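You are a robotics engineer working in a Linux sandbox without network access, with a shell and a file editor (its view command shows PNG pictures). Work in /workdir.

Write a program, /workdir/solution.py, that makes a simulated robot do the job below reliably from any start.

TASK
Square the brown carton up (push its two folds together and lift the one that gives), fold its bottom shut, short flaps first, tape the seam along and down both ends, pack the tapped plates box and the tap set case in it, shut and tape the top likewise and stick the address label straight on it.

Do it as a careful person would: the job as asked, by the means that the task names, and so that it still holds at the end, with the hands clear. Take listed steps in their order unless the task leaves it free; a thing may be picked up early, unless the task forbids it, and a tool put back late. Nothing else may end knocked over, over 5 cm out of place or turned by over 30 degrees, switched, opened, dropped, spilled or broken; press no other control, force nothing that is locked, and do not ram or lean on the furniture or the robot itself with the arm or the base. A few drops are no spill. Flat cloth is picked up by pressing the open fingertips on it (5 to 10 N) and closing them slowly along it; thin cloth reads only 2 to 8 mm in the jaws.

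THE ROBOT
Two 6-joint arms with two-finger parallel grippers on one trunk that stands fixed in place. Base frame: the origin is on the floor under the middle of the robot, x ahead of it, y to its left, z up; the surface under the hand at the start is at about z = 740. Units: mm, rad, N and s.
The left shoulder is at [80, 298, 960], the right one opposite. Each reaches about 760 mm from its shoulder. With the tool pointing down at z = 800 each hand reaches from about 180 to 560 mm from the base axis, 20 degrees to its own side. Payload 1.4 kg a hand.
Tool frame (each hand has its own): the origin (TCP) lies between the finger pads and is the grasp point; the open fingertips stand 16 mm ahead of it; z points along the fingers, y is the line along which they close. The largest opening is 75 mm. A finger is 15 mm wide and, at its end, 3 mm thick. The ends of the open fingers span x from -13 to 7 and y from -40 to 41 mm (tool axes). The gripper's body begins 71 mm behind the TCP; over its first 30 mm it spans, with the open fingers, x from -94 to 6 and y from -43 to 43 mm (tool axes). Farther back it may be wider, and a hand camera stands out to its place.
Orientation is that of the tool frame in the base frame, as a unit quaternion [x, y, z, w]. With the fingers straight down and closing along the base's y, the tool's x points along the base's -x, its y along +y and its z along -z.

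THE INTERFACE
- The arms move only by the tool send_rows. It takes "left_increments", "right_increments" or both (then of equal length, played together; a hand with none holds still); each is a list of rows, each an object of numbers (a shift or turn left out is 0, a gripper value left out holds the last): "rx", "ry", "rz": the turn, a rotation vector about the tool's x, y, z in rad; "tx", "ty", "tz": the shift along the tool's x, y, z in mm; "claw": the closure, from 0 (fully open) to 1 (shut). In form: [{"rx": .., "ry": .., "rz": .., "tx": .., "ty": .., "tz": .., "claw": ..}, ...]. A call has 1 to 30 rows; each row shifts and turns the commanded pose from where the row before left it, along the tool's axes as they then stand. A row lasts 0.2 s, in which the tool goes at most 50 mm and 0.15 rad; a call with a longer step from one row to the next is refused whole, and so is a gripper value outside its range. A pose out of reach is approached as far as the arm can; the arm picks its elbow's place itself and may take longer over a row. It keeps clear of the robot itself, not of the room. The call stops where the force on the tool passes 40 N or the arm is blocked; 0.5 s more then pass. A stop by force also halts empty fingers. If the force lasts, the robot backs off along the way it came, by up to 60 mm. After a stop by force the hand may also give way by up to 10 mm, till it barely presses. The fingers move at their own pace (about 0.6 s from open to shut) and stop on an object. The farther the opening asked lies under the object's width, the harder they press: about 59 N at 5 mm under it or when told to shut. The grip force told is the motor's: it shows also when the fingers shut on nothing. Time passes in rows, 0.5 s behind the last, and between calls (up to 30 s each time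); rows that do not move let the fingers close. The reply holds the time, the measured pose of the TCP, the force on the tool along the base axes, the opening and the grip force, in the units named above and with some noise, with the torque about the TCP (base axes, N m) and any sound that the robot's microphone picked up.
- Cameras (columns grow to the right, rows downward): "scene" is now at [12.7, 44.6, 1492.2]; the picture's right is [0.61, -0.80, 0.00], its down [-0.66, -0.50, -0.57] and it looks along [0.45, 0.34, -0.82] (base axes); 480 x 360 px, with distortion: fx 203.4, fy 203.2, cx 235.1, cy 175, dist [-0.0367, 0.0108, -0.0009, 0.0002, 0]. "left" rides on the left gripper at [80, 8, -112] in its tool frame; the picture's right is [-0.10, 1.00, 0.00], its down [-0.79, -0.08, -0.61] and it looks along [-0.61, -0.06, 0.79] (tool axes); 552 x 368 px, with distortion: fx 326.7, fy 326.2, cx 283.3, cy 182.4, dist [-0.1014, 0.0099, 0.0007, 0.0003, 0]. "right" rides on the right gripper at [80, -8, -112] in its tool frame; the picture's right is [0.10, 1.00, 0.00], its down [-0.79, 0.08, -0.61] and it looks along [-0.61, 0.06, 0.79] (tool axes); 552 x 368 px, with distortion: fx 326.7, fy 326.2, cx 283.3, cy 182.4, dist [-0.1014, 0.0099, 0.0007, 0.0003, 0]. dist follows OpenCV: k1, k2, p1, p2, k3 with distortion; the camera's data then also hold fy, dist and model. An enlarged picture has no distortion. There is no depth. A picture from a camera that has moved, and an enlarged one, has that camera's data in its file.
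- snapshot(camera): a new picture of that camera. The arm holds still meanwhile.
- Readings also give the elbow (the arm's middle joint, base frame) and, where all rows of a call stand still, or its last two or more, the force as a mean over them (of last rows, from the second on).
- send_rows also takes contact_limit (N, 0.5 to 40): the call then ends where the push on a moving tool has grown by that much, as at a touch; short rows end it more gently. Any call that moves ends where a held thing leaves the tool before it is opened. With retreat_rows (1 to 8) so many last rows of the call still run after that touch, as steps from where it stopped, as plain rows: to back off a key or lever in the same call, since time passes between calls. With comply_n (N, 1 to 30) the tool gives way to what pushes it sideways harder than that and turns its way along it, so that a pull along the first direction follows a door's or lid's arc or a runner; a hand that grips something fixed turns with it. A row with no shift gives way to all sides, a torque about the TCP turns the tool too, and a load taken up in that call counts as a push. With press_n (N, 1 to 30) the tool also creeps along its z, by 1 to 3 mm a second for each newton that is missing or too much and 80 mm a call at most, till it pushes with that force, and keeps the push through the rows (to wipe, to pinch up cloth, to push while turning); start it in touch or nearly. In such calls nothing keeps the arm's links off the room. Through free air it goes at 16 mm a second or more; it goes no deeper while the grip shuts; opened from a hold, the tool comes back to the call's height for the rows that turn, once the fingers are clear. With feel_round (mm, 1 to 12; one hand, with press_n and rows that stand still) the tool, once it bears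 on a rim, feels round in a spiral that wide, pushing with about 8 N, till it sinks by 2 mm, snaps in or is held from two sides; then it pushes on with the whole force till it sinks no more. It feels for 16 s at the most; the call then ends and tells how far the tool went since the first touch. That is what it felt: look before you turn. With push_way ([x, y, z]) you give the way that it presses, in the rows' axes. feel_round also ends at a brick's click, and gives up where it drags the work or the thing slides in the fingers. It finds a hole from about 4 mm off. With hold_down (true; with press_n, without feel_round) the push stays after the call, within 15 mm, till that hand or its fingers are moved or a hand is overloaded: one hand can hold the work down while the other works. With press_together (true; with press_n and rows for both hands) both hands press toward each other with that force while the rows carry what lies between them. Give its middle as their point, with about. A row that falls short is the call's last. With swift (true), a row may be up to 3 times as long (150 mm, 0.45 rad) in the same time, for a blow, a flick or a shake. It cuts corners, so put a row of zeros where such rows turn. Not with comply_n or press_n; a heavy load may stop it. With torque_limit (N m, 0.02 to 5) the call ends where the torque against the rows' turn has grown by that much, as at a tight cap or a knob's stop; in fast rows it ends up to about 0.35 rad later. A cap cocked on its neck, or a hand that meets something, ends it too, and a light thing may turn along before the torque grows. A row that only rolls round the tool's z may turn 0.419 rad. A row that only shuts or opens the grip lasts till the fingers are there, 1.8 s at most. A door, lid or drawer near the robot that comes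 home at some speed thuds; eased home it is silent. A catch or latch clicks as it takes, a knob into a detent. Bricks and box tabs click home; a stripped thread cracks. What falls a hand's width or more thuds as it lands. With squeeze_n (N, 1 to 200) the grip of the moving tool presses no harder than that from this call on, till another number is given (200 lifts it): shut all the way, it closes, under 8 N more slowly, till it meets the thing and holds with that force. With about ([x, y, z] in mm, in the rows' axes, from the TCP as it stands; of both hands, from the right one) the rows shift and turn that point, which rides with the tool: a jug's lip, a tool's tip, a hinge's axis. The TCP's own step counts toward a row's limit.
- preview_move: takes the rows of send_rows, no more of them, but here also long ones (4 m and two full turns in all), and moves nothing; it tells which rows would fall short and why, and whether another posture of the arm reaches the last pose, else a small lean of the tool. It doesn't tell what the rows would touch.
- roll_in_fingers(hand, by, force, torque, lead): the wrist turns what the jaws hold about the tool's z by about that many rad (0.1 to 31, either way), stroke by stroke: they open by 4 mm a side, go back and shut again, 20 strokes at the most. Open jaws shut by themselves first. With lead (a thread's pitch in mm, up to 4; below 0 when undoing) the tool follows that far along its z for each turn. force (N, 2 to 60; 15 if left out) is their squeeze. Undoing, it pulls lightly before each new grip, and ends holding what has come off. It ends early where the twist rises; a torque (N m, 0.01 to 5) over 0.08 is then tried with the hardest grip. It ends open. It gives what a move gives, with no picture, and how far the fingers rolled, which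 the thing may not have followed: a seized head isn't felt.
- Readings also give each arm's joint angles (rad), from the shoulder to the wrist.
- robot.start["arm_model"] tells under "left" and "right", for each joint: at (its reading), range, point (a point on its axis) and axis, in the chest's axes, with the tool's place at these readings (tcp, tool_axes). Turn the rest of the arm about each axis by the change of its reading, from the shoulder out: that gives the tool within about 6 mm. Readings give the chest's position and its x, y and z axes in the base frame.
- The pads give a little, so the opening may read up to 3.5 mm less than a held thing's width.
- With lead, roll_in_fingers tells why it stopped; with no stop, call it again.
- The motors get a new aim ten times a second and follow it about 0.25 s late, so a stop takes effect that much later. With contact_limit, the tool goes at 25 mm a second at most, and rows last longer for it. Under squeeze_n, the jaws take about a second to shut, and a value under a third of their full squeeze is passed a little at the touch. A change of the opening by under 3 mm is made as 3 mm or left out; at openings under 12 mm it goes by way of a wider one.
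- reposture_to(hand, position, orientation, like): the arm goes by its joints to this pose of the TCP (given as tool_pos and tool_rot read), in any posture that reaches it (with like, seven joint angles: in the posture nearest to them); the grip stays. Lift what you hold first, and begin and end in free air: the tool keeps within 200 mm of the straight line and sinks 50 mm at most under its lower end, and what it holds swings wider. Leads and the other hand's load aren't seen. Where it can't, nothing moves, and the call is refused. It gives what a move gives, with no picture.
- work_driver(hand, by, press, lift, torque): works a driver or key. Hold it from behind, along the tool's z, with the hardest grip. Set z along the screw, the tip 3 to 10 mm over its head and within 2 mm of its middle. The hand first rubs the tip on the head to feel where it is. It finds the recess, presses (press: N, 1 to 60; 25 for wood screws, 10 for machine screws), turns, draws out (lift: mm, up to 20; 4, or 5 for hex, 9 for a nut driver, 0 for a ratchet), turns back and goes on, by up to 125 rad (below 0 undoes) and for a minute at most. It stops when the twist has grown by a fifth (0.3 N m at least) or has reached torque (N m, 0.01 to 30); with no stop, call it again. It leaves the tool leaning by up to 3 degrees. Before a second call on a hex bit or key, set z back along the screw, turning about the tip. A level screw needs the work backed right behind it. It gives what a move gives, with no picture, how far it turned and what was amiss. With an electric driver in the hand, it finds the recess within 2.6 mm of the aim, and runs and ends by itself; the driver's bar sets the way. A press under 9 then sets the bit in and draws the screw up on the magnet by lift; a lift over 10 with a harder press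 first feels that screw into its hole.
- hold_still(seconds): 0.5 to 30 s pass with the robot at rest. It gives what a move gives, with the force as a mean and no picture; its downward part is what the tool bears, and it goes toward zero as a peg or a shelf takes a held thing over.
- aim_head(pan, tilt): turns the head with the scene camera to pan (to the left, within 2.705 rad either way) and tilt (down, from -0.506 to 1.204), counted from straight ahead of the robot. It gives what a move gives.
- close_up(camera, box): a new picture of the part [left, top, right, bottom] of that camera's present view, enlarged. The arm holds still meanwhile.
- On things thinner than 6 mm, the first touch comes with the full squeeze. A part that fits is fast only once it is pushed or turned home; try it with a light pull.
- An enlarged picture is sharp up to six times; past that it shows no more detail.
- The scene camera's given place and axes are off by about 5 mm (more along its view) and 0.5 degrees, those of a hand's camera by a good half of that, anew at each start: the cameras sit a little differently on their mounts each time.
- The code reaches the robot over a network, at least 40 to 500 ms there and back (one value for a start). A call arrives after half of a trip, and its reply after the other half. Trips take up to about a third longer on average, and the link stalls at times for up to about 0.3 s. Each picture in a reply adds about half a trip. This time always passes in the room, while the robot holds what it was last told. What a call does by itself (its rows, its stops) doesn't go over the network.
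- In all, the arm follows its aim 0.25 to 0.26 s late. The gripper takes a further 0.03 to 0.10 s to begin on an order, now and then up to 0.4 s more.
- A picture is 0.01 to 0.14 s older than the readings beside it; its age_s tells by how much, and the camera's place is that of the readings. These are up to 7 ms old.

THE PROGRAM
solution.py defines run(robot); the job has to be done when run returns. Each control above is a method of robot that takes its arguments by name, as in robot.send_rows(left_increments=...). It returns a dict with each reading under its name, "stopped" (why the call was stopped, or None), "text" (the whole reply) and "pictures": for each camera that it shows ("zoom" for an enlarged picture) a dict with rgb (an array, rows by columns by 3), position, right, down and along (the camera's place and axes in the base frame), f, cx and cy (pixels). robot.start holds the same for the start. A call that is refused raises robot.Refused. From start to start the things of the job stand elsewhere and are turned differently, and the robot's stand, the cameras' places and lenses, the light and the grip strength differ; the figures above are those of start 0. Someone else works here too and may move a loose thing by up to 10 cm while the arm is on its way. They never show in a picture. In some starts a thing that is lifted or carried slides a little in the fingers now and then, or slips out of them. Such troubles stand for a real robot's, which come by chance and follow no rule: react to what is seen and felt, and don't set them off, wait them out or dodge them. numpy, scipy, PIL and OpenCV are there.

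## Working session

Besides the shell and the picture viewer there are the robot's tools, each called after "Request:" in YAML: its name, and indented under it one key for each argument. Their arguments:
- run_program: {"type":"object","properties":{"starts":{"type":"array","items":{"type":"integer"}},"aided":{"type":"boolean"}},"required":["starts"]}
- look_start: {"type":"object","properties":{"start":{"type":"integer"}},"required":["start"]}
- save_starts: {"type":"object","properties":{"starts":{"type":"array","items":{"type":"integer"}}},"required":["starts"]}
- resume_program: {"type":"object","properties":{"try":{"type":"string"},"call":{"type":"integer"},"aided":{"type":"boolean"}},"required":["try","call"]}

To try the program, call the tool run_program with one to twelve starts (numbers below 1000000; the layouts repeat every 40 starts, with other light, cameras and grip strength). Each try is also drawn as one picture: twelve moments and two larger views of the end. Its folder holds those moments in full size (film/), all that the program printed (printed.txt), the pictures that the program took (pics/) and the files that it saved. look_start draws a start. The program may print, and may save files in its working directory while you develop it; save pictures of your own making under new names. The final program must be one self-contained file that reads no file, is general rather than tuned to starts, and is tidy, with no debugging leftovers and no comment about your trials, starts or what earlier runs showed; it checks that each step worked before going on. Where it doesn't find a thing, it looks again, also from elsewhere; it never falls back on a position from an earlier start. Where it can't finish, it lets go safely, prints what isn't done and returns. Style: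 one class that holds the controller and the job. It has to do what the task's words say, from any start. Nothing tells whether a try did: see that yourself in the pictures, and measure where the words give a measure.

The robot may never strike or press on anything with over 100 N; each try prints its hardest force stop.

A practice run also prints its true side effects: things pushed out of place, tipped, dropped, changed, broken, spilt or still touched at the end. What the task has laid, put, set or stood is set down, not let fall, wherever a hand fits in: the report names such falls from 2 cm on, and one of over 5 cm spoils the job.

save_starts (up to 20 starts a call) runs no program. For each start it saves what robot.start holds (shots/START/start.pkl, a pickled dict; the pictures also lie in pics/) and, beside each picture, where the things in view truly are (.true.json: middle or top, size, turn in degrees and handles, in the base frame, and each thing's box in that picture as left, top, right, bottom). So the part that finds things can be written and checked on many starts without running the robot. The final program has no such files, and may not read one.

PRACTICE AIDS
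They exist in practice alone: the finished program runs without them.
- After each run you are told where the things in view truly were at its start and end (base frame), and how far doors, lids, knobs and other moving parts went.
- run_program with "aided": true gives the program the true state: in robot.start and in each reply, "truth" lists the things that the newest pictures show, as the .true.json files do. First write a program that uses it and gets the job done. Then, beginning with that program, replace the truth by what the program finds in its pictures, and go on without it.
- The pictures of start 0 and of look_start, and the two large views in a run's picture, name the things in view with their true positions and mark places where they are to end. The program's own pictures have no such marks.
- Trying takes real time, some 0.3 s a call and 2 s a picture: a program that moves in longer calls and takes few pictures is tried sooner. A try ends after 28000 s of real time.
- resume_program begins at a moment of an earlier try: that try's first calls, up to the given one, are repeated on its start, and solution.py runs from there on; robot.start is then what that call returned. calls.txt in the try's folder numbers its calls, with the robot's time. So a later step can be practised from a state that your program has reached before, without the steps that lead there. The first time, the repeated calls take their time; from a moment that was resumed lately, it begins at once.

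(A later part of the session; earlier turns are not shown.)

View /workdir/runs/095_start64/film.png

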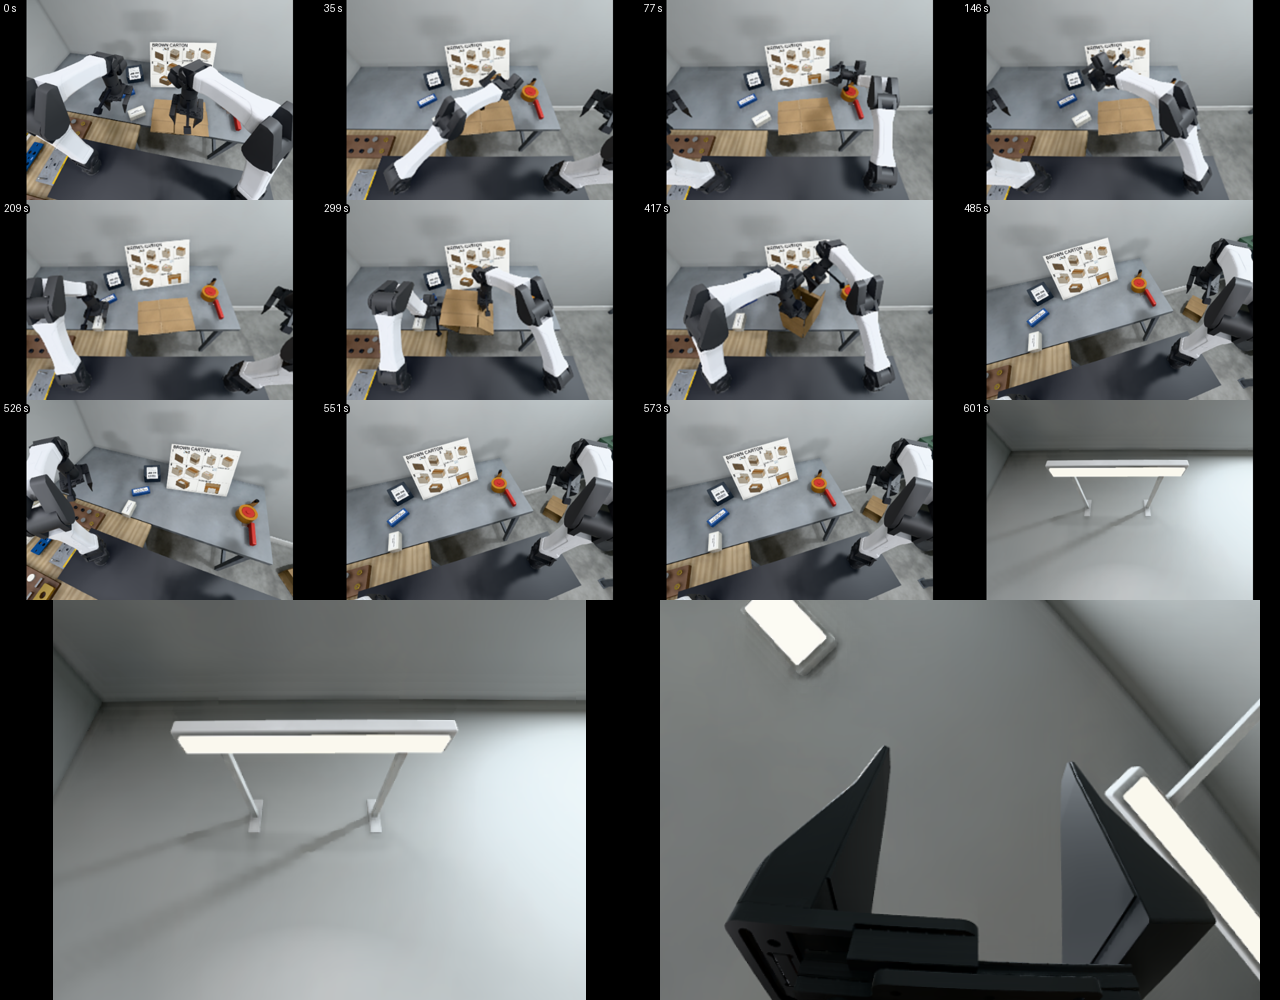

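```bash
cd /workdir; cat prog/60_carton.py
```

```text
    # Squaring the carton

    def work_spot(self):
        """The carton's place where each hand reaches two flaps and the gun runs from end to end."""
        return vec(np.clip(self.things['leaflet'][0] - 180, 388, 405), -35, 57)

    def squaring_zone(self, state):
        """Balls where the carton and the hands will be while it is squared at a place."""
        overfolded = np.r_[at(on_table(state), LEFT * 120)[:2], state[2], form(90, -45)]
        holds = [*fold_holds(state, radius=158, back=15).items(), (L, edge_holds(state, -45, 12, 0)[L])]
        return np.vstack([balls_of(carton_solid(state) + carton_solid(overfolded), 40)]
                         + [arm_balls(hand, ik(hand, T), 0) for hand, T in holds])

    def squaring_room(self, state):
        slack = min(self.slack(hand, T) for angle in (0, 130) for hand, T in fold_holds(state, angle).items())
        return min(gap(self.squaring_zone(state), self.obstacles('carton', *ITEMS)), 6 * slack, state[0] - 350, 30)

    def make_room(self):
        """Parks the items that are in the way and slides the flat carton to where it can be squared."""
        work = balls_of([(on_table(self.work_spot()), vec(120, 150, 20))], 30)
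        for leeway in range(12, 52, 5):
            for name in ('carton', 'gun', *ITEMS):
                self.find(name)
            state = self.things['carton']
            spot = max((np.r_[x, y, facing(x, y + 70)[2], state[3:]] for x in (380, 395, 410) for y in range(-150, 11, 20)),
                       key=lambda spot: self.squaring_room(spot) - norm(spot[:2] - (400, -60)) / 25)
            zone = np.vstack([work, self.squaring_zone(spot)]
                             + [balls_of(carton_solid(place), 30) + (0, 0, 0, 15) for place in np.linspace(state, spot, 4)])
            in_the_way = [name for name in ITEMS if gap(zone, shape(name, self.things[name])) < 18]
            if in_the_way:
                self.park(in_the_way[-1], zone)
            elif norm((spot - state)[:3] * (1, 1, 2)) > leeway:
                self.slide(spot)
            else:
                return
        raise RuntimeError('there is no room to square the carton')

    def table_level(self, hand):
        """How high the readings put the table under a fingertip that presses on it. The links give a little."""
        return at(self.tool(hand), TIP)[2] - TABLE + 0.2 * self.readings[hand + '_wrist_force'][2]

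    def slide(self, spot):
        def room(station):
            return min(min(self.room(hand, [T], 0, self.obstacles('carton')), T[0, 3] - self.edge - 5, 15)
                       for place in np.linspace(self.things['carton'], spot, 3)
                       for hand, T in edge_holds(place, station, 10, 0).items())

        station = max((0, -30, 30, -60, 60, -90, 90), key=room)
        state = self.approach('carton', lambda state: edge_holds(state, station, 10, 40), 0)
        self.move(edge_holds(state, station, 10, -3), 50)
        levels = [self.table_level(hand) + 3 for hand in SIDE]
        self.move(edge_holds(state, station, 8, levels), 50)
        self.move(together([edge_holds(place, station, -6, levels) for place in np.linspace(state, spot, 8)]), 50)
        self.move(together([edge_holds(spot, station, 12, heights) for heights in (levels, 40)]), 80)

    def square(self):
        """Pushes the folds together and lifts the right one. Then pushes the wall under it so far past square
        that it springs back to it."""
        for height in (3, 2, 4, 2.5, 1, 3.5, 5):
            shear = self.find('carton', [self.things['carton'][3:], form(90, 88), form(90, 40)], (0, 30))[SHEAR]
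            if shear < 15:
                return
            flat = shear > 78
            if flat:
                self.make_room()
            begin = 0 if flat else max(70 - shear, 4)
            state = self.approach('carton', lambda state: fold_holds(state, begin, 160, 15, 30), 0)
            self.move({L: [fold_holds(state, back=3, height=6)[L], fold_holds(state, height=-6)[L]],
                       R: fold_holds(state, begin, 155, height=-3)[R]}, 40)
            if flat:
                self.lift_fold(state, self.table_level(R) + height)
            else:
                self.move({R: [fold_holds(state, angle)[R] for angle in np.linspace(begin, 134, 20)]}, 60)
                self.wait(8)
                self.move({R: [fold_holds(state, angle)[R] for angle in range(134, 55, -8)]}, 100)
            self.move({L: fold_holds(state, back=35, height=30)[L], R: fold_holds(state, 45, 175)[R]})
            after = 65 if flat else 0
            middle = at(on_table(state), LEFT * HALF_WIDTH * (sin(state[SHEAR]) - sin(after)))
            self.things['carton'] = np.r_[middle[:2], state[2], form(90, after)]
        raise RuntimeError('the carton does not come square')

    def lift_fold(self, state, height):
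        """Lifts the flat carton's right fold by a fingertip at the height between its two layers, and pushes
        harder until they part."""
        def span():
            return norm(at(self.tool(L), TIP) - at(self.tool(R), TIP))

        self.move({R: fold_holds(state, 0, 152, height=height)[R]}, 30)
        self.push_on({R: fold_holds(state, 0, 148, height=height)[R]}, speed=30)
        self.move({R: [fold_squeeze(state, height, tilt, 7 if tilt else 4) for tilt in (0, 3, 10, 16, 22)]}, 40)
        for force in range(10, 29, 3):
            before = span()
            self.move({R: fold_squeeze(state, height, 22, force)}, 15)
            if span() < before - 10:
                break
        way = (68, 139), (78, 138), (88, 138), (74, 140), (60, 141), (45, 145), (35, 165)
        self.move({R: [fold_holds(state, *polar, height=height)[R] for polar in way]}, 40)

    # Turning the carton

    def shove(self, spot):
        """Slides the squared carton by its end walls. On its bottom it is low and may be full, so there it is
        taken more steeply and firmly."""
        def pinch(place, spare=0, force=0):
            return wall_pinch(at(on_table(place), UP * height), place[2], spare, force, tilt)

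        state = self.things['carton']
        middle = carton_frame(state)[2, 3] - TABLE
        height, tilt, clear, squeeze = (70, 33, 22, 9) if state[LOWER][0] else (middle, 50, 35, 3.5)
        state = self.approach('carton', lambda state: pinch(state, clear), 0)
        self.move(pinch(state, 6), 80)
        self.move(together([pinch(place, 0, squeeze) for place in np.linspace(state[:3], spot, 8)]), 40)
        self.move(pinch(spot, clear), 50)
        state[:3] = spot
        self.find('carton', freedom=(0, 10))

    def at_work(self):
        """The carton's state. If it has been moved off the work spot, it is slid back first."""
        if norm((self.find('carton')[:3] - self.work_spot()) / (45, 45, 12)) > 1:
            self.shove(self.work_spot())
        return self.things['carton']

    def face_robot(self):
        """Slides the carton to where there is room to turn it over."""
        def room(place):
            grips = wall_grip(at(on_table(place), (-60, 0, HALF_WIDTH)), place[2], -40, 35)
            return min(*(self.room(hand, [T], 0, self.obstacles('carton')) for hand, T in grips.items()),
                       place[0] - self.edge - 35, 10)

        for _ in range(4):
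            state = self.things['carton']
            spot = max((facing(x, y) for x in (390, 370) for y in (0, -20, 20, -40, 40)), key=room)
            if (abs(state[2] - facing(*state[:2])[2]) < 3.5 and norm((state[:2] - spot[:2]) / (35, 70)) < 1
                    and room(state) > room(spot) - 3):
                return
            self.shove(spot)
        raise RuntimeError('the carton does not come to face the robot')

    def tip_over(self, point, after):
        """Lifts the carton by a point (across, height) of its end walls near the robot, so that it swings a quarter
        turn under that point, and sets it down in the form after."""
        def grip(across, height, roll, spare=0, force=0, place=None):
            place = state if place is None else place
            return wall_grip(at(on_table(place), (across, 0, height)), place[2], roll, spare, force)

        self.face_robot()
        state = self.approach('carton', lambda state: grip(*point, -40, 35, place=state), 0)
        before = state[3:]
        if abs(state[SHEAR]) > 4 and state[ROLL]:
            high = L if state[SHEAR] < 0 else R
            self.move(together([grip(*point, -40, spare) | {high: grip(-30, 125, -40, spare)[high]}
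                                for spare in (35, -1, -1, 6)]), 40)
        top = 12 + norm(at(inv(on_table(state)), corners(carton_solid(state)))[..., ::2] - point).max()
        level = carton_frame(np.r_[state[:3], after])[2, 3] - TABLE - point[0]
        self.move(grip(*point, -40, 5), 60)
        self.move(grip(*point, -40, 0, 5), 30)
        self.move(together([grip(point[0] / 2, top, -40, 0, 5), grip(0, top, -33, 0, 5)]), 40)
        self.move(grip(0, level - 3, -33, 0, 5), 25)
        self.move(grip(0, level - 3, -33, 35), 40)
        self.find('carton', [after, before], (0, 10))

    def stand_up(self):
        """Stands the open carton with its bottom, which lay toward the robot, up."""
        for _ in range(4):
            if not self.things['carton'][ROLL]:
                return
            self.tip_over((-60, HALF_WIDTH), form())
        raise RuntimeError('the carton does not stand up')

    def turn_upright(self):
        """Turns the carton from its flaps onto a side, and from there onto its taped bottom."""
        for _ in range(6):
            state = self.things['carton']
            if state[LOWER][0]:
                return
            if state[ROLL]:
                self.tip_over((-60, HALF_WIDTH), form(lower=90))
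            else:
                self.tip_over((-55, 106), form(90, upper=90))
        raise RuntimeError('the carton does not turn over')

    def pinch_flaps(self, *hands):
        """Grips the standing carton by the short flaps on the hands' sides."""
        for _ in range(3):
            state = self.approach('carton', lambda state: short_pinches(state, hands, 95), 60)
            self.move(short_pinches(state, hands, 25), 100)
            if min([self.grip(hand, 0) for hand in hands]) > 1:
                return state
            self.leave_flaps(*hands)
            self.find('carton', freedom=(0, 10))
        raise RuntimeError("the carton's flap cannot be gripped")

    def leave_flaps(self, *hands):
        self.relax(*hands)
        for hand in hands:
            self.grip(hand, 60)
        self.move(short_pinches(self.things['carton'], hands, 95))

    def carry_to_work(self, *hands):
        """Takes the carton by its short flaps to the work spot. With both hands, it is square there."""
        state = self.pinch_flaps(*hands)
        goal = np.r_[self.work_spot(), 0, state[SHEAR] * (len(hands) == 1), state[SHEAR + 1:]]
        way = [short_pinches(place, hands, 33) for place in np.linspace(state, goal, 8)]
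        self.move(together(way + [short_pinches(goal, hands, 25)]), 70)
        self.things['carton'] = goal

    def settle(self):
        for _ in range(4):
            if norm((self.things['carton'][:3] - self.work_spot()) / (15, 15, 5)) < 1:
                return
            self.carry_to_work(R)
            self.leave_flaps(R)
            self.find('carton', freedom=(0, 10))
        raise RuntimeError('the carton does not come to the work spot')

    # Folding

    def crease_short(self):
        """Folds the right short flap so far into the carton that it springs back to level. The left hand holds
        the other one, and so tells how far the carton gives way."""
        def given_way():
            return shifted(H, (at(self.tool(L), TIP) - at(hold, TIP)) * (1, 1, 0))

        def push(angle, opening=74, force=0):
            return on_flap(R, given_way(), angle, opening, np.interp(angle, (0, 40, 90, 130), (0, 20, 15, 0)), 24, force)

        if self.things['carton'][UPPER][RIGHT_SHORT]:
            self.carry_to_work(L)
        else:
            self.carry_to_work(L, R)
            self.leave_flaps(R)
        state = self.things['carton']
        H, hold = hinge(state, RIGHT_SHORT), self.aim(L)
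        self.travel(R, push(-25), 74)
        state[UPPER][RIGHT_SHORT] = 30
        self.fold(R, H, push, 75)
        self.move({L: hold}, 100)
        self.move({R: [push(angle, force=4) for angle in range(80, 111, 5)]}, 100)
        for angle, opening in ((115, 60), (125, 49), (140, 37), (150, 28)):
            self.move({R: [push(angle, opening, 4)] * 3}, 60, {R: opening})
        self.wait(8)
        out, _, up = at(inv(given_way()) @ self.tool(R), TIP)
        self.move({R: [push(angle, 60) for angle in range(140, 50, -10)] + [flap_pinch(R, H, 95)]}, 80, {R: 60})
        self.leave_flaps(L)
        if out > 15 or up > -25:
            raise RuntimeError('the short flap is not creased')
        state[UPPER][RIGHT_SHORT] = 92

    def fold(self, hand, H, push, goal=90):
        """Folds a flap down in strokes, by the poses that push gives for its angles, while the other hand
        keeps the carton where it is."""
        other, angle = OTHER[hand], 5
        hold, tip = self.tool(other), at(inv(push(0)), flap_point(H, 0)[0])
        for _ in range(14):
            self.push_on({hand: push(angle), other: hold}, speed=100)
            drift = (at(self.tool(other), TIP) - at(hold, TIP)) * (1, 1, 0)
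            out, _, up = at(inv(H), at(self.tool(hand), tip) - drift)
            reached = bearing((up, -out)) + 2
            if reached > goal - 5:
                return
            if norm(self.readings[hand + '_wrist_force']) > 21:
                break
            angle = np.clip(reached + 22, angle, goal)
        raise RuntimeError('a flap does not go down')

    def fold_rest(self):
        """Sweeps the left short flap down and folds the long ones over it."""
        def ready(state, out=60, spare=25):
            point = at(carton_frame(state), (22, 0, SHORT_HINGE - 13))
            return {L: astride(hinge(state, LEFT_SHORT) @ pose((out, -22, 0)), 0, 70),
                    R: wall_pinch(point, state[2], spare)[R]}

        self.at_work()
        self.grip(L, 70)
        self.grip(R, 0)
        state = self.approach('carton', ready, None)
        short = hinge(state, LEFT_SHORT) @ pose(LEFT * -22)
        near, far = (shifted(hinge(state, flap), rz(state[2]) @ LEFT * 30) for flap in (NEAR_LONG, FAR_LONG))
        self.move(ready(state, 20, 0), 60)
        self.fold(L, short, lambda angle: astride(short, angle, 70), 97)
        self.push_on({L: [astride(short @ pose(LEFT * -10), 95, 44)] * 4}, openings={L: 44})
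        self.move({R: ready(state)[R]}, 60)
        state[UPPER][LEFT_SHORT] = 92
        self.travel(R, on_flap(R, near, -20), 70)
        self.fold(R, near, lambda angle: on_flap(R, near, angle))
        self.relax(L)
        self.move({L: [flap_pinch(L, far, 85), flap_pinch(L, far, 85, 60), on_flap(L, far, -20, lean=30)]}, 100, {L: 70})
        self.fold(L, far, lambda angle: on_flap(L, far, angle, lean=30))
        self.wait(8)
        self.move({L: [on_flap(L, far, angle, lean=30) for angle in range(85, 0, -10)],
                   R: [on_flap(R, near, angle) for angle in range(85, 0, -10)]})
        state[UPPER][:2] = LONG_REST
```

```bash
cd /workdir; cat prog/30_motion.py prog/90_job.py; cat tools/v.py
```

```text
class Packer:
    """Drives the robot through the job."""

    def __init__(self, robot):
        self.robot = robot
        self.readings = dict(robot.start)
        self.heard = ''
        self.random = np.random.default_rng(0)
        self.errors = {part: np.zeros(6) for part in USUAL_ERRORS}
        self.sent = {hand: self.read_pose(hand) for hand in SIDE}
        self.things = {}  # the state of each thing that stands on the table
        self.held = {}  # for a hand, the name of what it holds and the tool's pose in that thing's frame
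        self.lifted = {}  # for a hand, its pose just after it took that thing up
        self.pan = self.scene = self.grey = self.edge = None
        self.misleading = None  # balls on what would mislead a search for the carton by its colour
        self.gun_home = None

    # Readings and rows. All poses are true ones; only read_pose and sent are in the motors' terms.

    def call(self, control, **arguments):
        reply = getattr(self.robot, control)(**arguments)
        self.readings.update(reply)
        self.heard += str(reply.get('heard') or '')
        return reply

    def read_pose(self, hand):
        rot = Rotation.from_quat(self.readings[hand + '_tool_rot']).as_matrix()
        return pose(self.readings[hand + '_tool_pos'], rot)

    def opening(self, hand):
        return self.readings[hand + '_opening']

    def tool(self, hand):
        return true_tool(hand, ik(hand, self.read_pose(hand)), self.errors)

    def aim(self, hand):
        return true_tool(hand, ik(hand, self.sent[hand]), self.errors)

    def motors(self, hand, T):
        """The pose to be sent for a true one. Where a joint would pass its end, the tool leans about its tip."""
        q = ik(hand, inv(stand(hand, self.errors)) @ T) - np.radians(self.errors[hand + ' joints'])
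        sent = wanted = fk(hand, q + sag(hand, q))
        for _ in range(20):
            q = ik(hand, sent)
            if (JOINT_LOW < q).all() and (q < JOINT_HIGH).all() and norm(rotvec(inv(wanted) @ sent)) < 0.3:
                return sent
            sent = tip_pose(at(wanted, TIP), fk(hand, np.clip(q, JOINT_LOW + 0.01, JOINT_HIGH - 0.01))[:3, :3])
        raise RuntimeError(f"a pose is out of the {hand} hand's reach")

    def slack(self, hand, T):
        """How many degrees the nearest joint is from its end at a pose."""
        q = ik(hand, inv(stand(hand, self.errors)) @ T) - np.radians(self.errors[hand + ' joints'])
        return np.degrees(min((q - JOINT_LOW).min(), (JOINT_HIGH - q).min(), q[2] - FOREARM_BEND - 0.2)) - 1

    def play(self, paths, openings=None, **options):
        """Sends each hand through its poses, one a row."""
        for first in range(0, max(map(len, paths.values())), 30):
            arguments, sent = {}, dict(self.sent)
            for hand, path in paths.items():
                rows = arguments[hand + '_increments'] = []
                for T in path[first:first + 30]:
                    goal = self.motors(hand, T)
                    step = inv(sent[hand]) @ goal
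                    rows.append(dict(zip(('rx', 'ry', 'rz', 'tx', 'ty', 'tz'), np.r_[rotvec(step), step[:3, 3]].tolist())))
                    if openings and hand in openings:
                        rows[-1]['claw'] = float(np.clip(1 - openings[hand] / 75, 0, 1))
                    sent[hand] = goal
            reply = self.call('send_rows', **arguments, **options)
            self.sent = sent
            if 'held thing left' in str(reply['stopped']):
                self.held.pop(L if 'left hand' in reply['stopped'] else R, None)
            if reply['stopped'] or 'out of reach' in reply['text']:
                self.sent.update({hand: self.read_pose(hand) for hand in (SIDE if reply['stopped'] else paths)})
                raise RuntimeError(reply['stopped'] or 'a pose was out of reach')

    def move(self, goals, speed=150, openings=None, **options):
        """Takes the hands in step along straight lines, each to a pose or through a list of them."""
        goals = {hand: goal if isinstance(goal, list) else [goal] for hand, goal in goals.items()}
        paths = {hand: [self.aim(hand)] for hand in goals}
        for leg in range(max(map(len, goals.values()))):
            ends = {hand: (paths[hand][-1], goal[min(leg, len(goal) - 1)]) for hand, goal in goals.items()}
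            steps = [inv(A) @ B for A, B in ends.values()]
            count = 1 + int(max(max(norm(D[:3, 3]) / (0.2 * speed), norm(rotvec(D)) / 0.12) for D in steps))
            for hand, (A, B) in ends.items():
                paths[hand] += [between(A, B, (row + 1) / count) for row in range(count)]
        self.play({hand: path[1:] for hand, path in paths.items()}, openings, **options)

    def push_on(self, goals, **options):
        """Like move, but the joints keep the tension that they have, so a hand under load gets there."""
        most = vec(0.02, 0.025, 0.025, 0.22, 0.22, 0.15)
        tensed = {}
        for hand, goal in goals.items():
            tension = np.clip(ik(hand, self.aim(hand)) - ik(hand, self.tool(hand)), -most, most)
            tensed[hand] = [fk(hand, ik(hand, T) + tension) for T in (goal if isinstance(goal, list) else [goal])]
        self.move(tensed, **options)

    def bear_down(self, hand, command, enough):
        """Goes through the commands for ever greater forces until the hand feels that it presses hard enough."""
        for force in range(6, 31, 3):
            self.move({hand: command(force)}, 40)
            if self.readings[hand + '_wrist_force'][2] > enough:
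                return
        raise RuntimeError(f'the {hand} hand finds nothing to press on')

    def renew_aim(self, hand):
        """Names a hand's pose outright, as the rows go on from a pose that is not exactly known after a stop."""
        T = self.sent[hand]
        self.call('reposture_to', hand=hand, position=T[:3, 3].tolist(),
                  orientation=Rotation.from_matrix(T[:3, :3]).as_quat().tolist(), like=self.readings[hand + '_joint angles'])

    def relax(self, *hands):
        self.move({hand: self.tool(hand) for hand in hands}, speed=80)

    def grip(self, hand, opening, squeeze=200):
        self.play({hand: [self.aim(hand)] * 6}, {hand: opening}, squeeze_n=squeeze)
        return self.opening(hand)

    def wait(self, seconds):
        self.call('hold_still', seconds=seconds)

    # Ways through free air

    def obstacles(self, *but):
        return ROBOT + sum((bulk(name, state) for name, state in self.things.items() if name not in but), [])

    def balls(self, hand, T=None, opening=None):
        q = ik(hand, self.tool(hand) if T is None else T)
        balls = arm_balls(hand, q, self.opening(hand) if opening is None else opening)
        return np.vstack([balls, self.load(hand, q)])

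    def load(self, hand, q):
        if hand not in self.held:
            return np.zeros((0, 4))
        name, grip = self.held[hand]
        return np.pad(at(fk(hand, q) @ inv(grip), LOADS[name]), ((0, 0), (0, 1)))

    def room(self, hand, poses, opening, solid):
        """How well a hand gets through poses: its least gap from a solid, cut where a joint nears its end."""
        slack = min(self.slack(hand, T) for T in poses)
        if slack < 0:
            return slack - 100
        return min(2 * slack, min(gap(self.balls(hand, T, opening), solid) for T in poses))

    def routes(self, hand, goal, opening):
        """Yields lists of joint angles that lead a hand to a pose past all that is known, by few and short detours."""
        solid, other = self.obstacles() + TABLE_TOP, self.balls(OTHER[hand])

        def clearance(q):
            balls = np.vstack([arm_balls(hand, q, opening), self.load(hand, q)])
            return min(gap(balls, solid), (cdist(balls[:, :3], other[:, :3]) - balls[:, 3:] - other[:, 3]).min() - 20)

        def free(a, b):
            for q in np.linspace(a, b, 2 + int(abs(b - a) @ reach / 20)):
                if clearance(q) < min(22, *(near - 3 + abs(q - end) @ reach / 12 for end, near in ends)):
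                    return False
            return True

        reach = vec(400, 400, 330, 240, 180, 100)
        start, end = ik(hand, self.aim(hand)), ik(hand, goal)
        ends = [(start, clearance(start)), (end, clearance(end))]
        if free(start, end):
            yield [start, end]
            return
        trees = [[start]], [[end]]
        for attempt in range(1500):
            grown, met = trees[attempt % 2], trees[1 - attempt % 2]
            way = grown[int(len(grown) * self.random.random() ** 3)]
            via = way[-1] + self.random.normal(0, self.random.uniform(20, 130) / reach)
            via = np.clip(via, np.maximum(JOINT_LOW + 0.15, (-1.3, -0.4, 0.7, -2, -1.3, -3)), JOINT_HIGH - 0.2)
            if np.allclose(ik(hand, fk(hand, via)), via) and clearance(via) > 22 and free(way[-1], via):
                grown.append(way + [via])
                for rest in met[:1] + sorted(met[1:], key=lambda w: abs(w[-1] - via) @ reach)[:2]:
                    if free(via, rest[-1]):
                        yield (grown[-1] + rest[::-1])[::-1 if attempt % 2 else 1]

    def travel(self, hand, goal, opening=None):
        """Takes a hand through free air to a pose. A load is kept low and over the table."""
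        def risk(way):
            line = np.array([self.load(hand, q)[:, :3].mean(0) for a, b in zip(way, way[1:]) for q in np.linspace(a, b, 8)])
            x, y, z = line[1:].T
            return norm(np.diff(line, axis=0)) @ (z - TABLE + 3 * np.maximum(np.maximum(self.edge + 50 - x, -340 - y), 0))

        ways = self.routes(hand, goal, max(self.opening(hand), opening or 0))
        way = min(itertools.islice(ways, 8), key=risk, default=None) if hand in self.held else next(ways, None)
        if way is None:
            raise RuntimeError(f'the {hand} hand finds no free way')
        path = []
        for a, b in zip(way, way[1:]):
            fine = [fk(hand, q) for q in np.linspace(a, b, 21)]
            steps = [inv(A) @ B for A, B in zip(fine, fine[1:])]
            count = 1 + int(20 * max(max(norm(D[:3, 3]) / 42, norm(rotvec(D)) / 0.13) for D in steps))
            path += [fk(hand, q) for q in np.linspace(a, b, count + 1)]
        self.play({hand: path}, None if opening is None else {hand: opening})

    def stand_clear(self, *hands):
        """Takes the hands out of the scene camera's view; one with a load waits low over where it took it."""
        for hand in hands or SIDE:
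            goal = self.lifted[hand] if hand in self.held else fk(hand, vec(0.75 * SIDE[hand], -0.05, 1.75, 1.2, 0, 0))
            if norm(goal[:3, 3] - self.aim(hand)[:3, 3]) > 30:
                self.travel(hand, goal)


    # The job

    def let_go(self):
        """Draws the hands out of a step that has gone wrong, and sets down what they still hold."""
        for hand in (R, L):
            name = self.held.get(hand, [None])[0]
            if name in GRIP_WIDTH and self.opening(hand) < 0.45 * GRIP_WIDTH[name]:
                del self.held[hand]
            self.relax(hand)
            if hand not in self.held:
                self.grip(hand, self.opening(hand) + 8)
        for hand in (R, L):
            way = [eased(hand, shifted(self.aim(hand), UP * (20 if hand in self.held else 50)))]
            while len(way) < 10 and gap(self.balls(hand, way[-1]), self.obstacles()[len(ROBOT):] + TABLE_TOP) < 20:
                way.append(eased(hand, shifted(way[-1], UP * 20)))
            self.move({hand: way}, 60)
            self.stand_clear(hand)
        for hand, (name, _) in list(self.held.items()):
            if name == 'gun':
                self.put(hand, self.gun_rest())
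            elif name in ITEMS:
                self.put(hand, self.parking_place(name, balls_of(carton_solid(self.things['carton']))))
        for hand in SIDE:
            self.stand_clear(hand)
            self.renew_aim(hand)

    def attempt(self, step):
        """Whether a step works within a few tries. After each that fails, the hands let go."""
        def works(action):
            try:
                action()
                return True
            except (RuntimeError, self.robot.Refused) as trouble:
                print(f'Trouble: {trouble}')
                return False

        for _ in range(6):
            if works(step):
                return True
            for _ in range(3):
                if works(self.let_go):
                    break
        return False

    def steps(self):
        return [('find the things', self.calibrate),
                ('square the carton', self.square),
                ('stand it bottom up', self.stand_up),
                ('move it to the work spot', self.settle),
                ('fold the first bottom flap', self.crease_short),
                ('fold the other bottom flaps', self.fold_rest),
                ('tape the bottom', self.tape),
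                ('turn the carton upright', self.turn_upright),
                ('move it back to the work spot', self.settle),
                *((f'pack the {name}', lambda name=name: self.pack(name)) for name in ITEMS),
                ('fold the first top flap', self.crease_short),
                ('fold the other top flaps', self.fold_rest),
                ('tape the top', self.tape),
                ('put the tape gun back', self.return_gun),
                ('stick the label on', self.label),
                ('press the label down', self.press_label)]

    def work(self):
        steps = self.steps()
        while steps and self.attempt(steps[0][1]):
            del steps[0]
        print('Not done: ' + '; '.join(task for task, _ in steps) if steps else 'The carton is packed, taped and labelled.')


def run(robot):
    Packer(robot).work()
import sys,json,pickle,glob,os,zlib,time
exec(compile(''.join(open(f).read() for f in sorted(glob.glob('/workdir/prog/*.py'))),'/tmp/prog.py','exec'))
open('/tmp/prog.py','w').write(''.join(open(f).read() for f in sorted(glob.glob('/workdir/prog/*.py'))))
np.set_printoptions(precision=1,suppress=True,linewidth=200)
def rundirs(n): return sorted(glob.glob('/workdir/runs/%03d_*'%n),key=lambda d:int(d.split('start')[1]))
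def load(n,s=None):
    d=n if isinstance(n,str) else rundirs(n)[0] if s is None else '/workdir/runs/%03d_start%d'%(n,s)
    D=pickle.loads(zlib.decompress(open(d+'/log.pkl','rb').read()))
    for q in D['pics']:
        if len(q['things'].get('gun',()))==3: q['things']['gun']=np.r_[q['things']['gun'],0]
        if q['rgb'].ndim<3: q['rgb']=cv2.imdecode(q['rgb'],1)[...,::-1].copy()
    return D
def tile(ims,cols,out='/workdir/view/a.png',scale=1):
    ims=[i['rgb'] if isinstance(i,dict) else i for i in ims]
    ims=[np.uint8(i*255) if i.dtype==bool else np.uint8(np.clip(i,0,255)) for i in ims]
    H=max(i.shape[0] for i in ims);W=max(i.shape[1] for i in ims)
    M=np.zeros((((len(ims)+cols-1)//cols)*H,cols*W,3),np.uint8)
    for k,i in enumerate(ims): M[k//cols*H:k//cols*H+i.shape[0],k%cols*W:k%cols*W+i.shape[1]]=i if i.ndim==3 else i[...,None]
    cv2.imwrite(out,cv2.resize(M[:,:,::-1],None,fx=scale,fy=scale,interpolation=cv2.INTER_AREA if scale<1 else cv2.INTER_CUBIC))
def draw(p,solid,im=None,col=(0,255,255),hid=True):
    im=p['rgb'].copy() if im is None else im
    if hid: cv2.drawContours(im,cv2.findContours(np.uint8(p['hidden']),cv2.RETR_LIST,cv2.CHAIN_APPROX_NONE)[0],-1,(255,0,255),1)
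    for c in (corners(solid) if solid else []): cv2.polylines(im,[cv2.convexHull(np.int32(np.clip(project(p,c),-9999,9999)*16))],True,col,1,cv2.LINE_AA,4)
    return im
def packer(D,key='end'):
    n,state,readings=D['saved'][key];p=Packer(type('S',(),{'start':readings}));p.__dict__.update(pickle.loads(state));return p
def layout(s):
    T={}
    for f in glob.glob('/workdir/shots/%d/pics/*.true.json'%s):
        for t in json.load(open(f))['things']: T[t['name'].replace('brown carton ','')]=t
    return T
def rect(p,F,hx,hy,s=3,grid=10):
    U,V=np.meshgrid(np.arange(-hx,hx,1/s),np.arange(hy,-hy,-1/s));uv=project(p,at(F,np.stack([U,V,0*U],-1))).astype(np.float32)
    im=cv2.remap(p['rgb'],uv[...,0],uv[...,1],cv2.INTER_CUBIC)
    if grid:
        g=im.copy();g[(hy%grid)*s::grid*s]=g[:,(hx%grid)*s::grid*s]=(0,255,255);g[hy*s]=g[:,hx*s]=(255,0,0);im=cv2.addWeighted(im,.7,g,.3,0)
    return im
def spots(P,cols=4,scale=.6):
    ims=[]
    for q in P:
        im=draw(q,None)
        for name,state,fit,*_ in q.get('spots',[]): draw(q,shape(name,state),im);cv2.putText(im,'%s %.2f'%(q['n'],fit),(5,25),0,.8,(255,0,0),2)
        ims.append(im)
    tile(ims,cols,scale=scale)
def trace(D,who,hands=(L,R),F=np.eye(4),most=14,skip=0):
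    n=0
    for i,l in enumerate(D['log']):
        if who in l['who'] and l['control'] in('send_rows','hold_still'):
            n+=1
            if n<=skip: continue
            if n>most+skip: break
            print(i+1+D['offset'],l['who'][-1],*['%s %s d%s F%s o%.0f'%(h[0],at(inv(F)@l['tool'][h],TIP),(at(l['aim'][h],TIP)-at(l['tool'][h],TIP))@F[:3,:3],(vec(*l[h+'_wrist_force'])@F[:3,:3]).round(),l[h+'_opening']) for h in hands])
def tc(l):
    T={t['name'].replace('brown carton ',''):t for t in l.get('truth') or []}
    w=[abs(T[k]['now']-180*(k[0]=='b')) for k in ('left wall','right wall','back wall') if k in T]
    for a,b in (('left wall','right wall'),('brown carton','back wall')):
        if a in T and b in T: return '%s y%s t%s w%s'%(np.add(T[a]['centre'],T[b]['centre'])/2,'brown carton' in T and wrapped(T['brown carton']['yaw']+90,180),T.get('brown carton',{}).get('tilt'),np.round(w[:1],1))
    return 'w%s'%w[:1]
def trace(D,who,hands=(L,R),F=np.eye(4),most=14,skip=0,since=0):
    n=0
    for i,l in enumerate(D['log']):
        if who in l['who'] and l['control'] in('send_rows','hold_still') and i+1+D['offset']>=since:
            n+=1
            if n<=skip: continue
            if n>most+skip: break
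            I=lambda v:str(np.round(v).astype(int).tolist()).replace(', ',' ')
            print(i+1+D['offset'],l['who'][-1],*['%s%s d%s F%s o%.0f'%(h[0],I(at(inv(F)@l['tool'][h],TIP)),I((at(l['aim'][h],TIP)-at(l['tool'][h],TIP))@F[:3,:3]),I(vec(*l[h+'_wrist_force'])@F[:3,:3]),l[h+'_opening']) for h in hands],tc(l))
def taping(D,since=0,most=16):
    n=0;st=None
    for i,l in enumerate(D['log']):
        k=i+1+D['offset']
        if k<since or 'roll' not in l['who']: continue
        if st is None: st=[q for q in D['pics'] if q['n']<k][-1]['things']['carton'];F=lid(st);print(st[:3])
        G=l['tool'][R]@inv(TAPING_GRIP);A=l['aim'][R]@inv(TAPING_GRIP);I=lambda v:str(np.round(v).astype(int).tolist()).replace(', ',' ')
        T={t['name']:t for t in l.get('truth') or []};g=T.get('red tape gun')
        print(k,'roller',I(at(inv(F),G[:3,3])),'d',I((A-G)[:3,3]@F[:3,:3]),'F',I(vec(*l['right_wrist_force'])@F[:3,:3]),'handle err',g and I((g['handles'][0]-at(G,(-235,33,0)))@F[:3,:3]),l.get('heard') or '',tc(l)[:22])
        n+=1
        if n>=most: break
def lifting(D,most=12):
    for n in [i+1+D['offset'] for i,l in enumerate(D['log']) if 'lift_fold' in l['who'] and 'lift_fold' not in D['log'][i-1]['who']]:
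        st=[q for q in D['pics'] if q['n']<n][-1]['things']['carton'];F=on_table(st);o=[]
        for l in D['log'][n-2-D['offset']:][:most+2]:
            if o and 'lift_fold' not in l['who']: break
            o.append('z%.1f F%.0f %s'%(at(inv(F)@l['tool'][R],TIP)[2],norm(vec(*l['right_wrist_force'])),tc(l).split(' ')[-1]))
        print(n,' | '.join(o))
def with_edge(D):
    p=packer(D);n=D['saved'][1][0]
    if p.misleading is not None: return p
    o=[q for q in D['pics'] if q['n']<=n and D['log'][q['n']-1]['who'][-5:-3]==['survey','overview']][-1];p.edge=table_edge(o)
    table=[(pose((p.edge + 1005, 0, TABLE)), vec(1000, 2000, 0))] + carton_solid(packer(D,1).things['carton'])
    p.misleading=np.r_[p.drawings,np.pad(on_plane(o,np.argwhere(colour_mask(o,'carton',p.grey)&~silhouette(o,table,4))[:,::-1],pose(UP*TABLE)),((0,0),(0,1)))];return p
I=lambda v:str(np.round(v).astype(int).tolist()).replace(', ',' ')
def folds(D,who='crease_short',most=40):
    n=0
    for i,l in enumerate(D['log']):
        if who in l['who'] and l['control'] in('send_rows','hold_still') and ('fold' in l['who'] or l['who'][-2]==who):
            T={t['name'].replace('brown carton ',''):t for t in l.get('truth') or []};M=rz(57);F=pose((405,-35,TABLE),M)
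            print(i+1+D['offset'],l['who'][-3][:4],*['%s%s d%s'%(h[0],I(at(inv(F)@l['tool'][h],TIP)),I((at(D['log'][min(i+1,len(D['log'])-1)]['aim'][h],TIP)-at(l['tool'][h],TIP))@M)) for h in SIDE],[round(t['now']) for k,t in T.items() if 'flap' in k and t['now']>3],tc(l)[:20]);n+=1
            if n>=most: break
```

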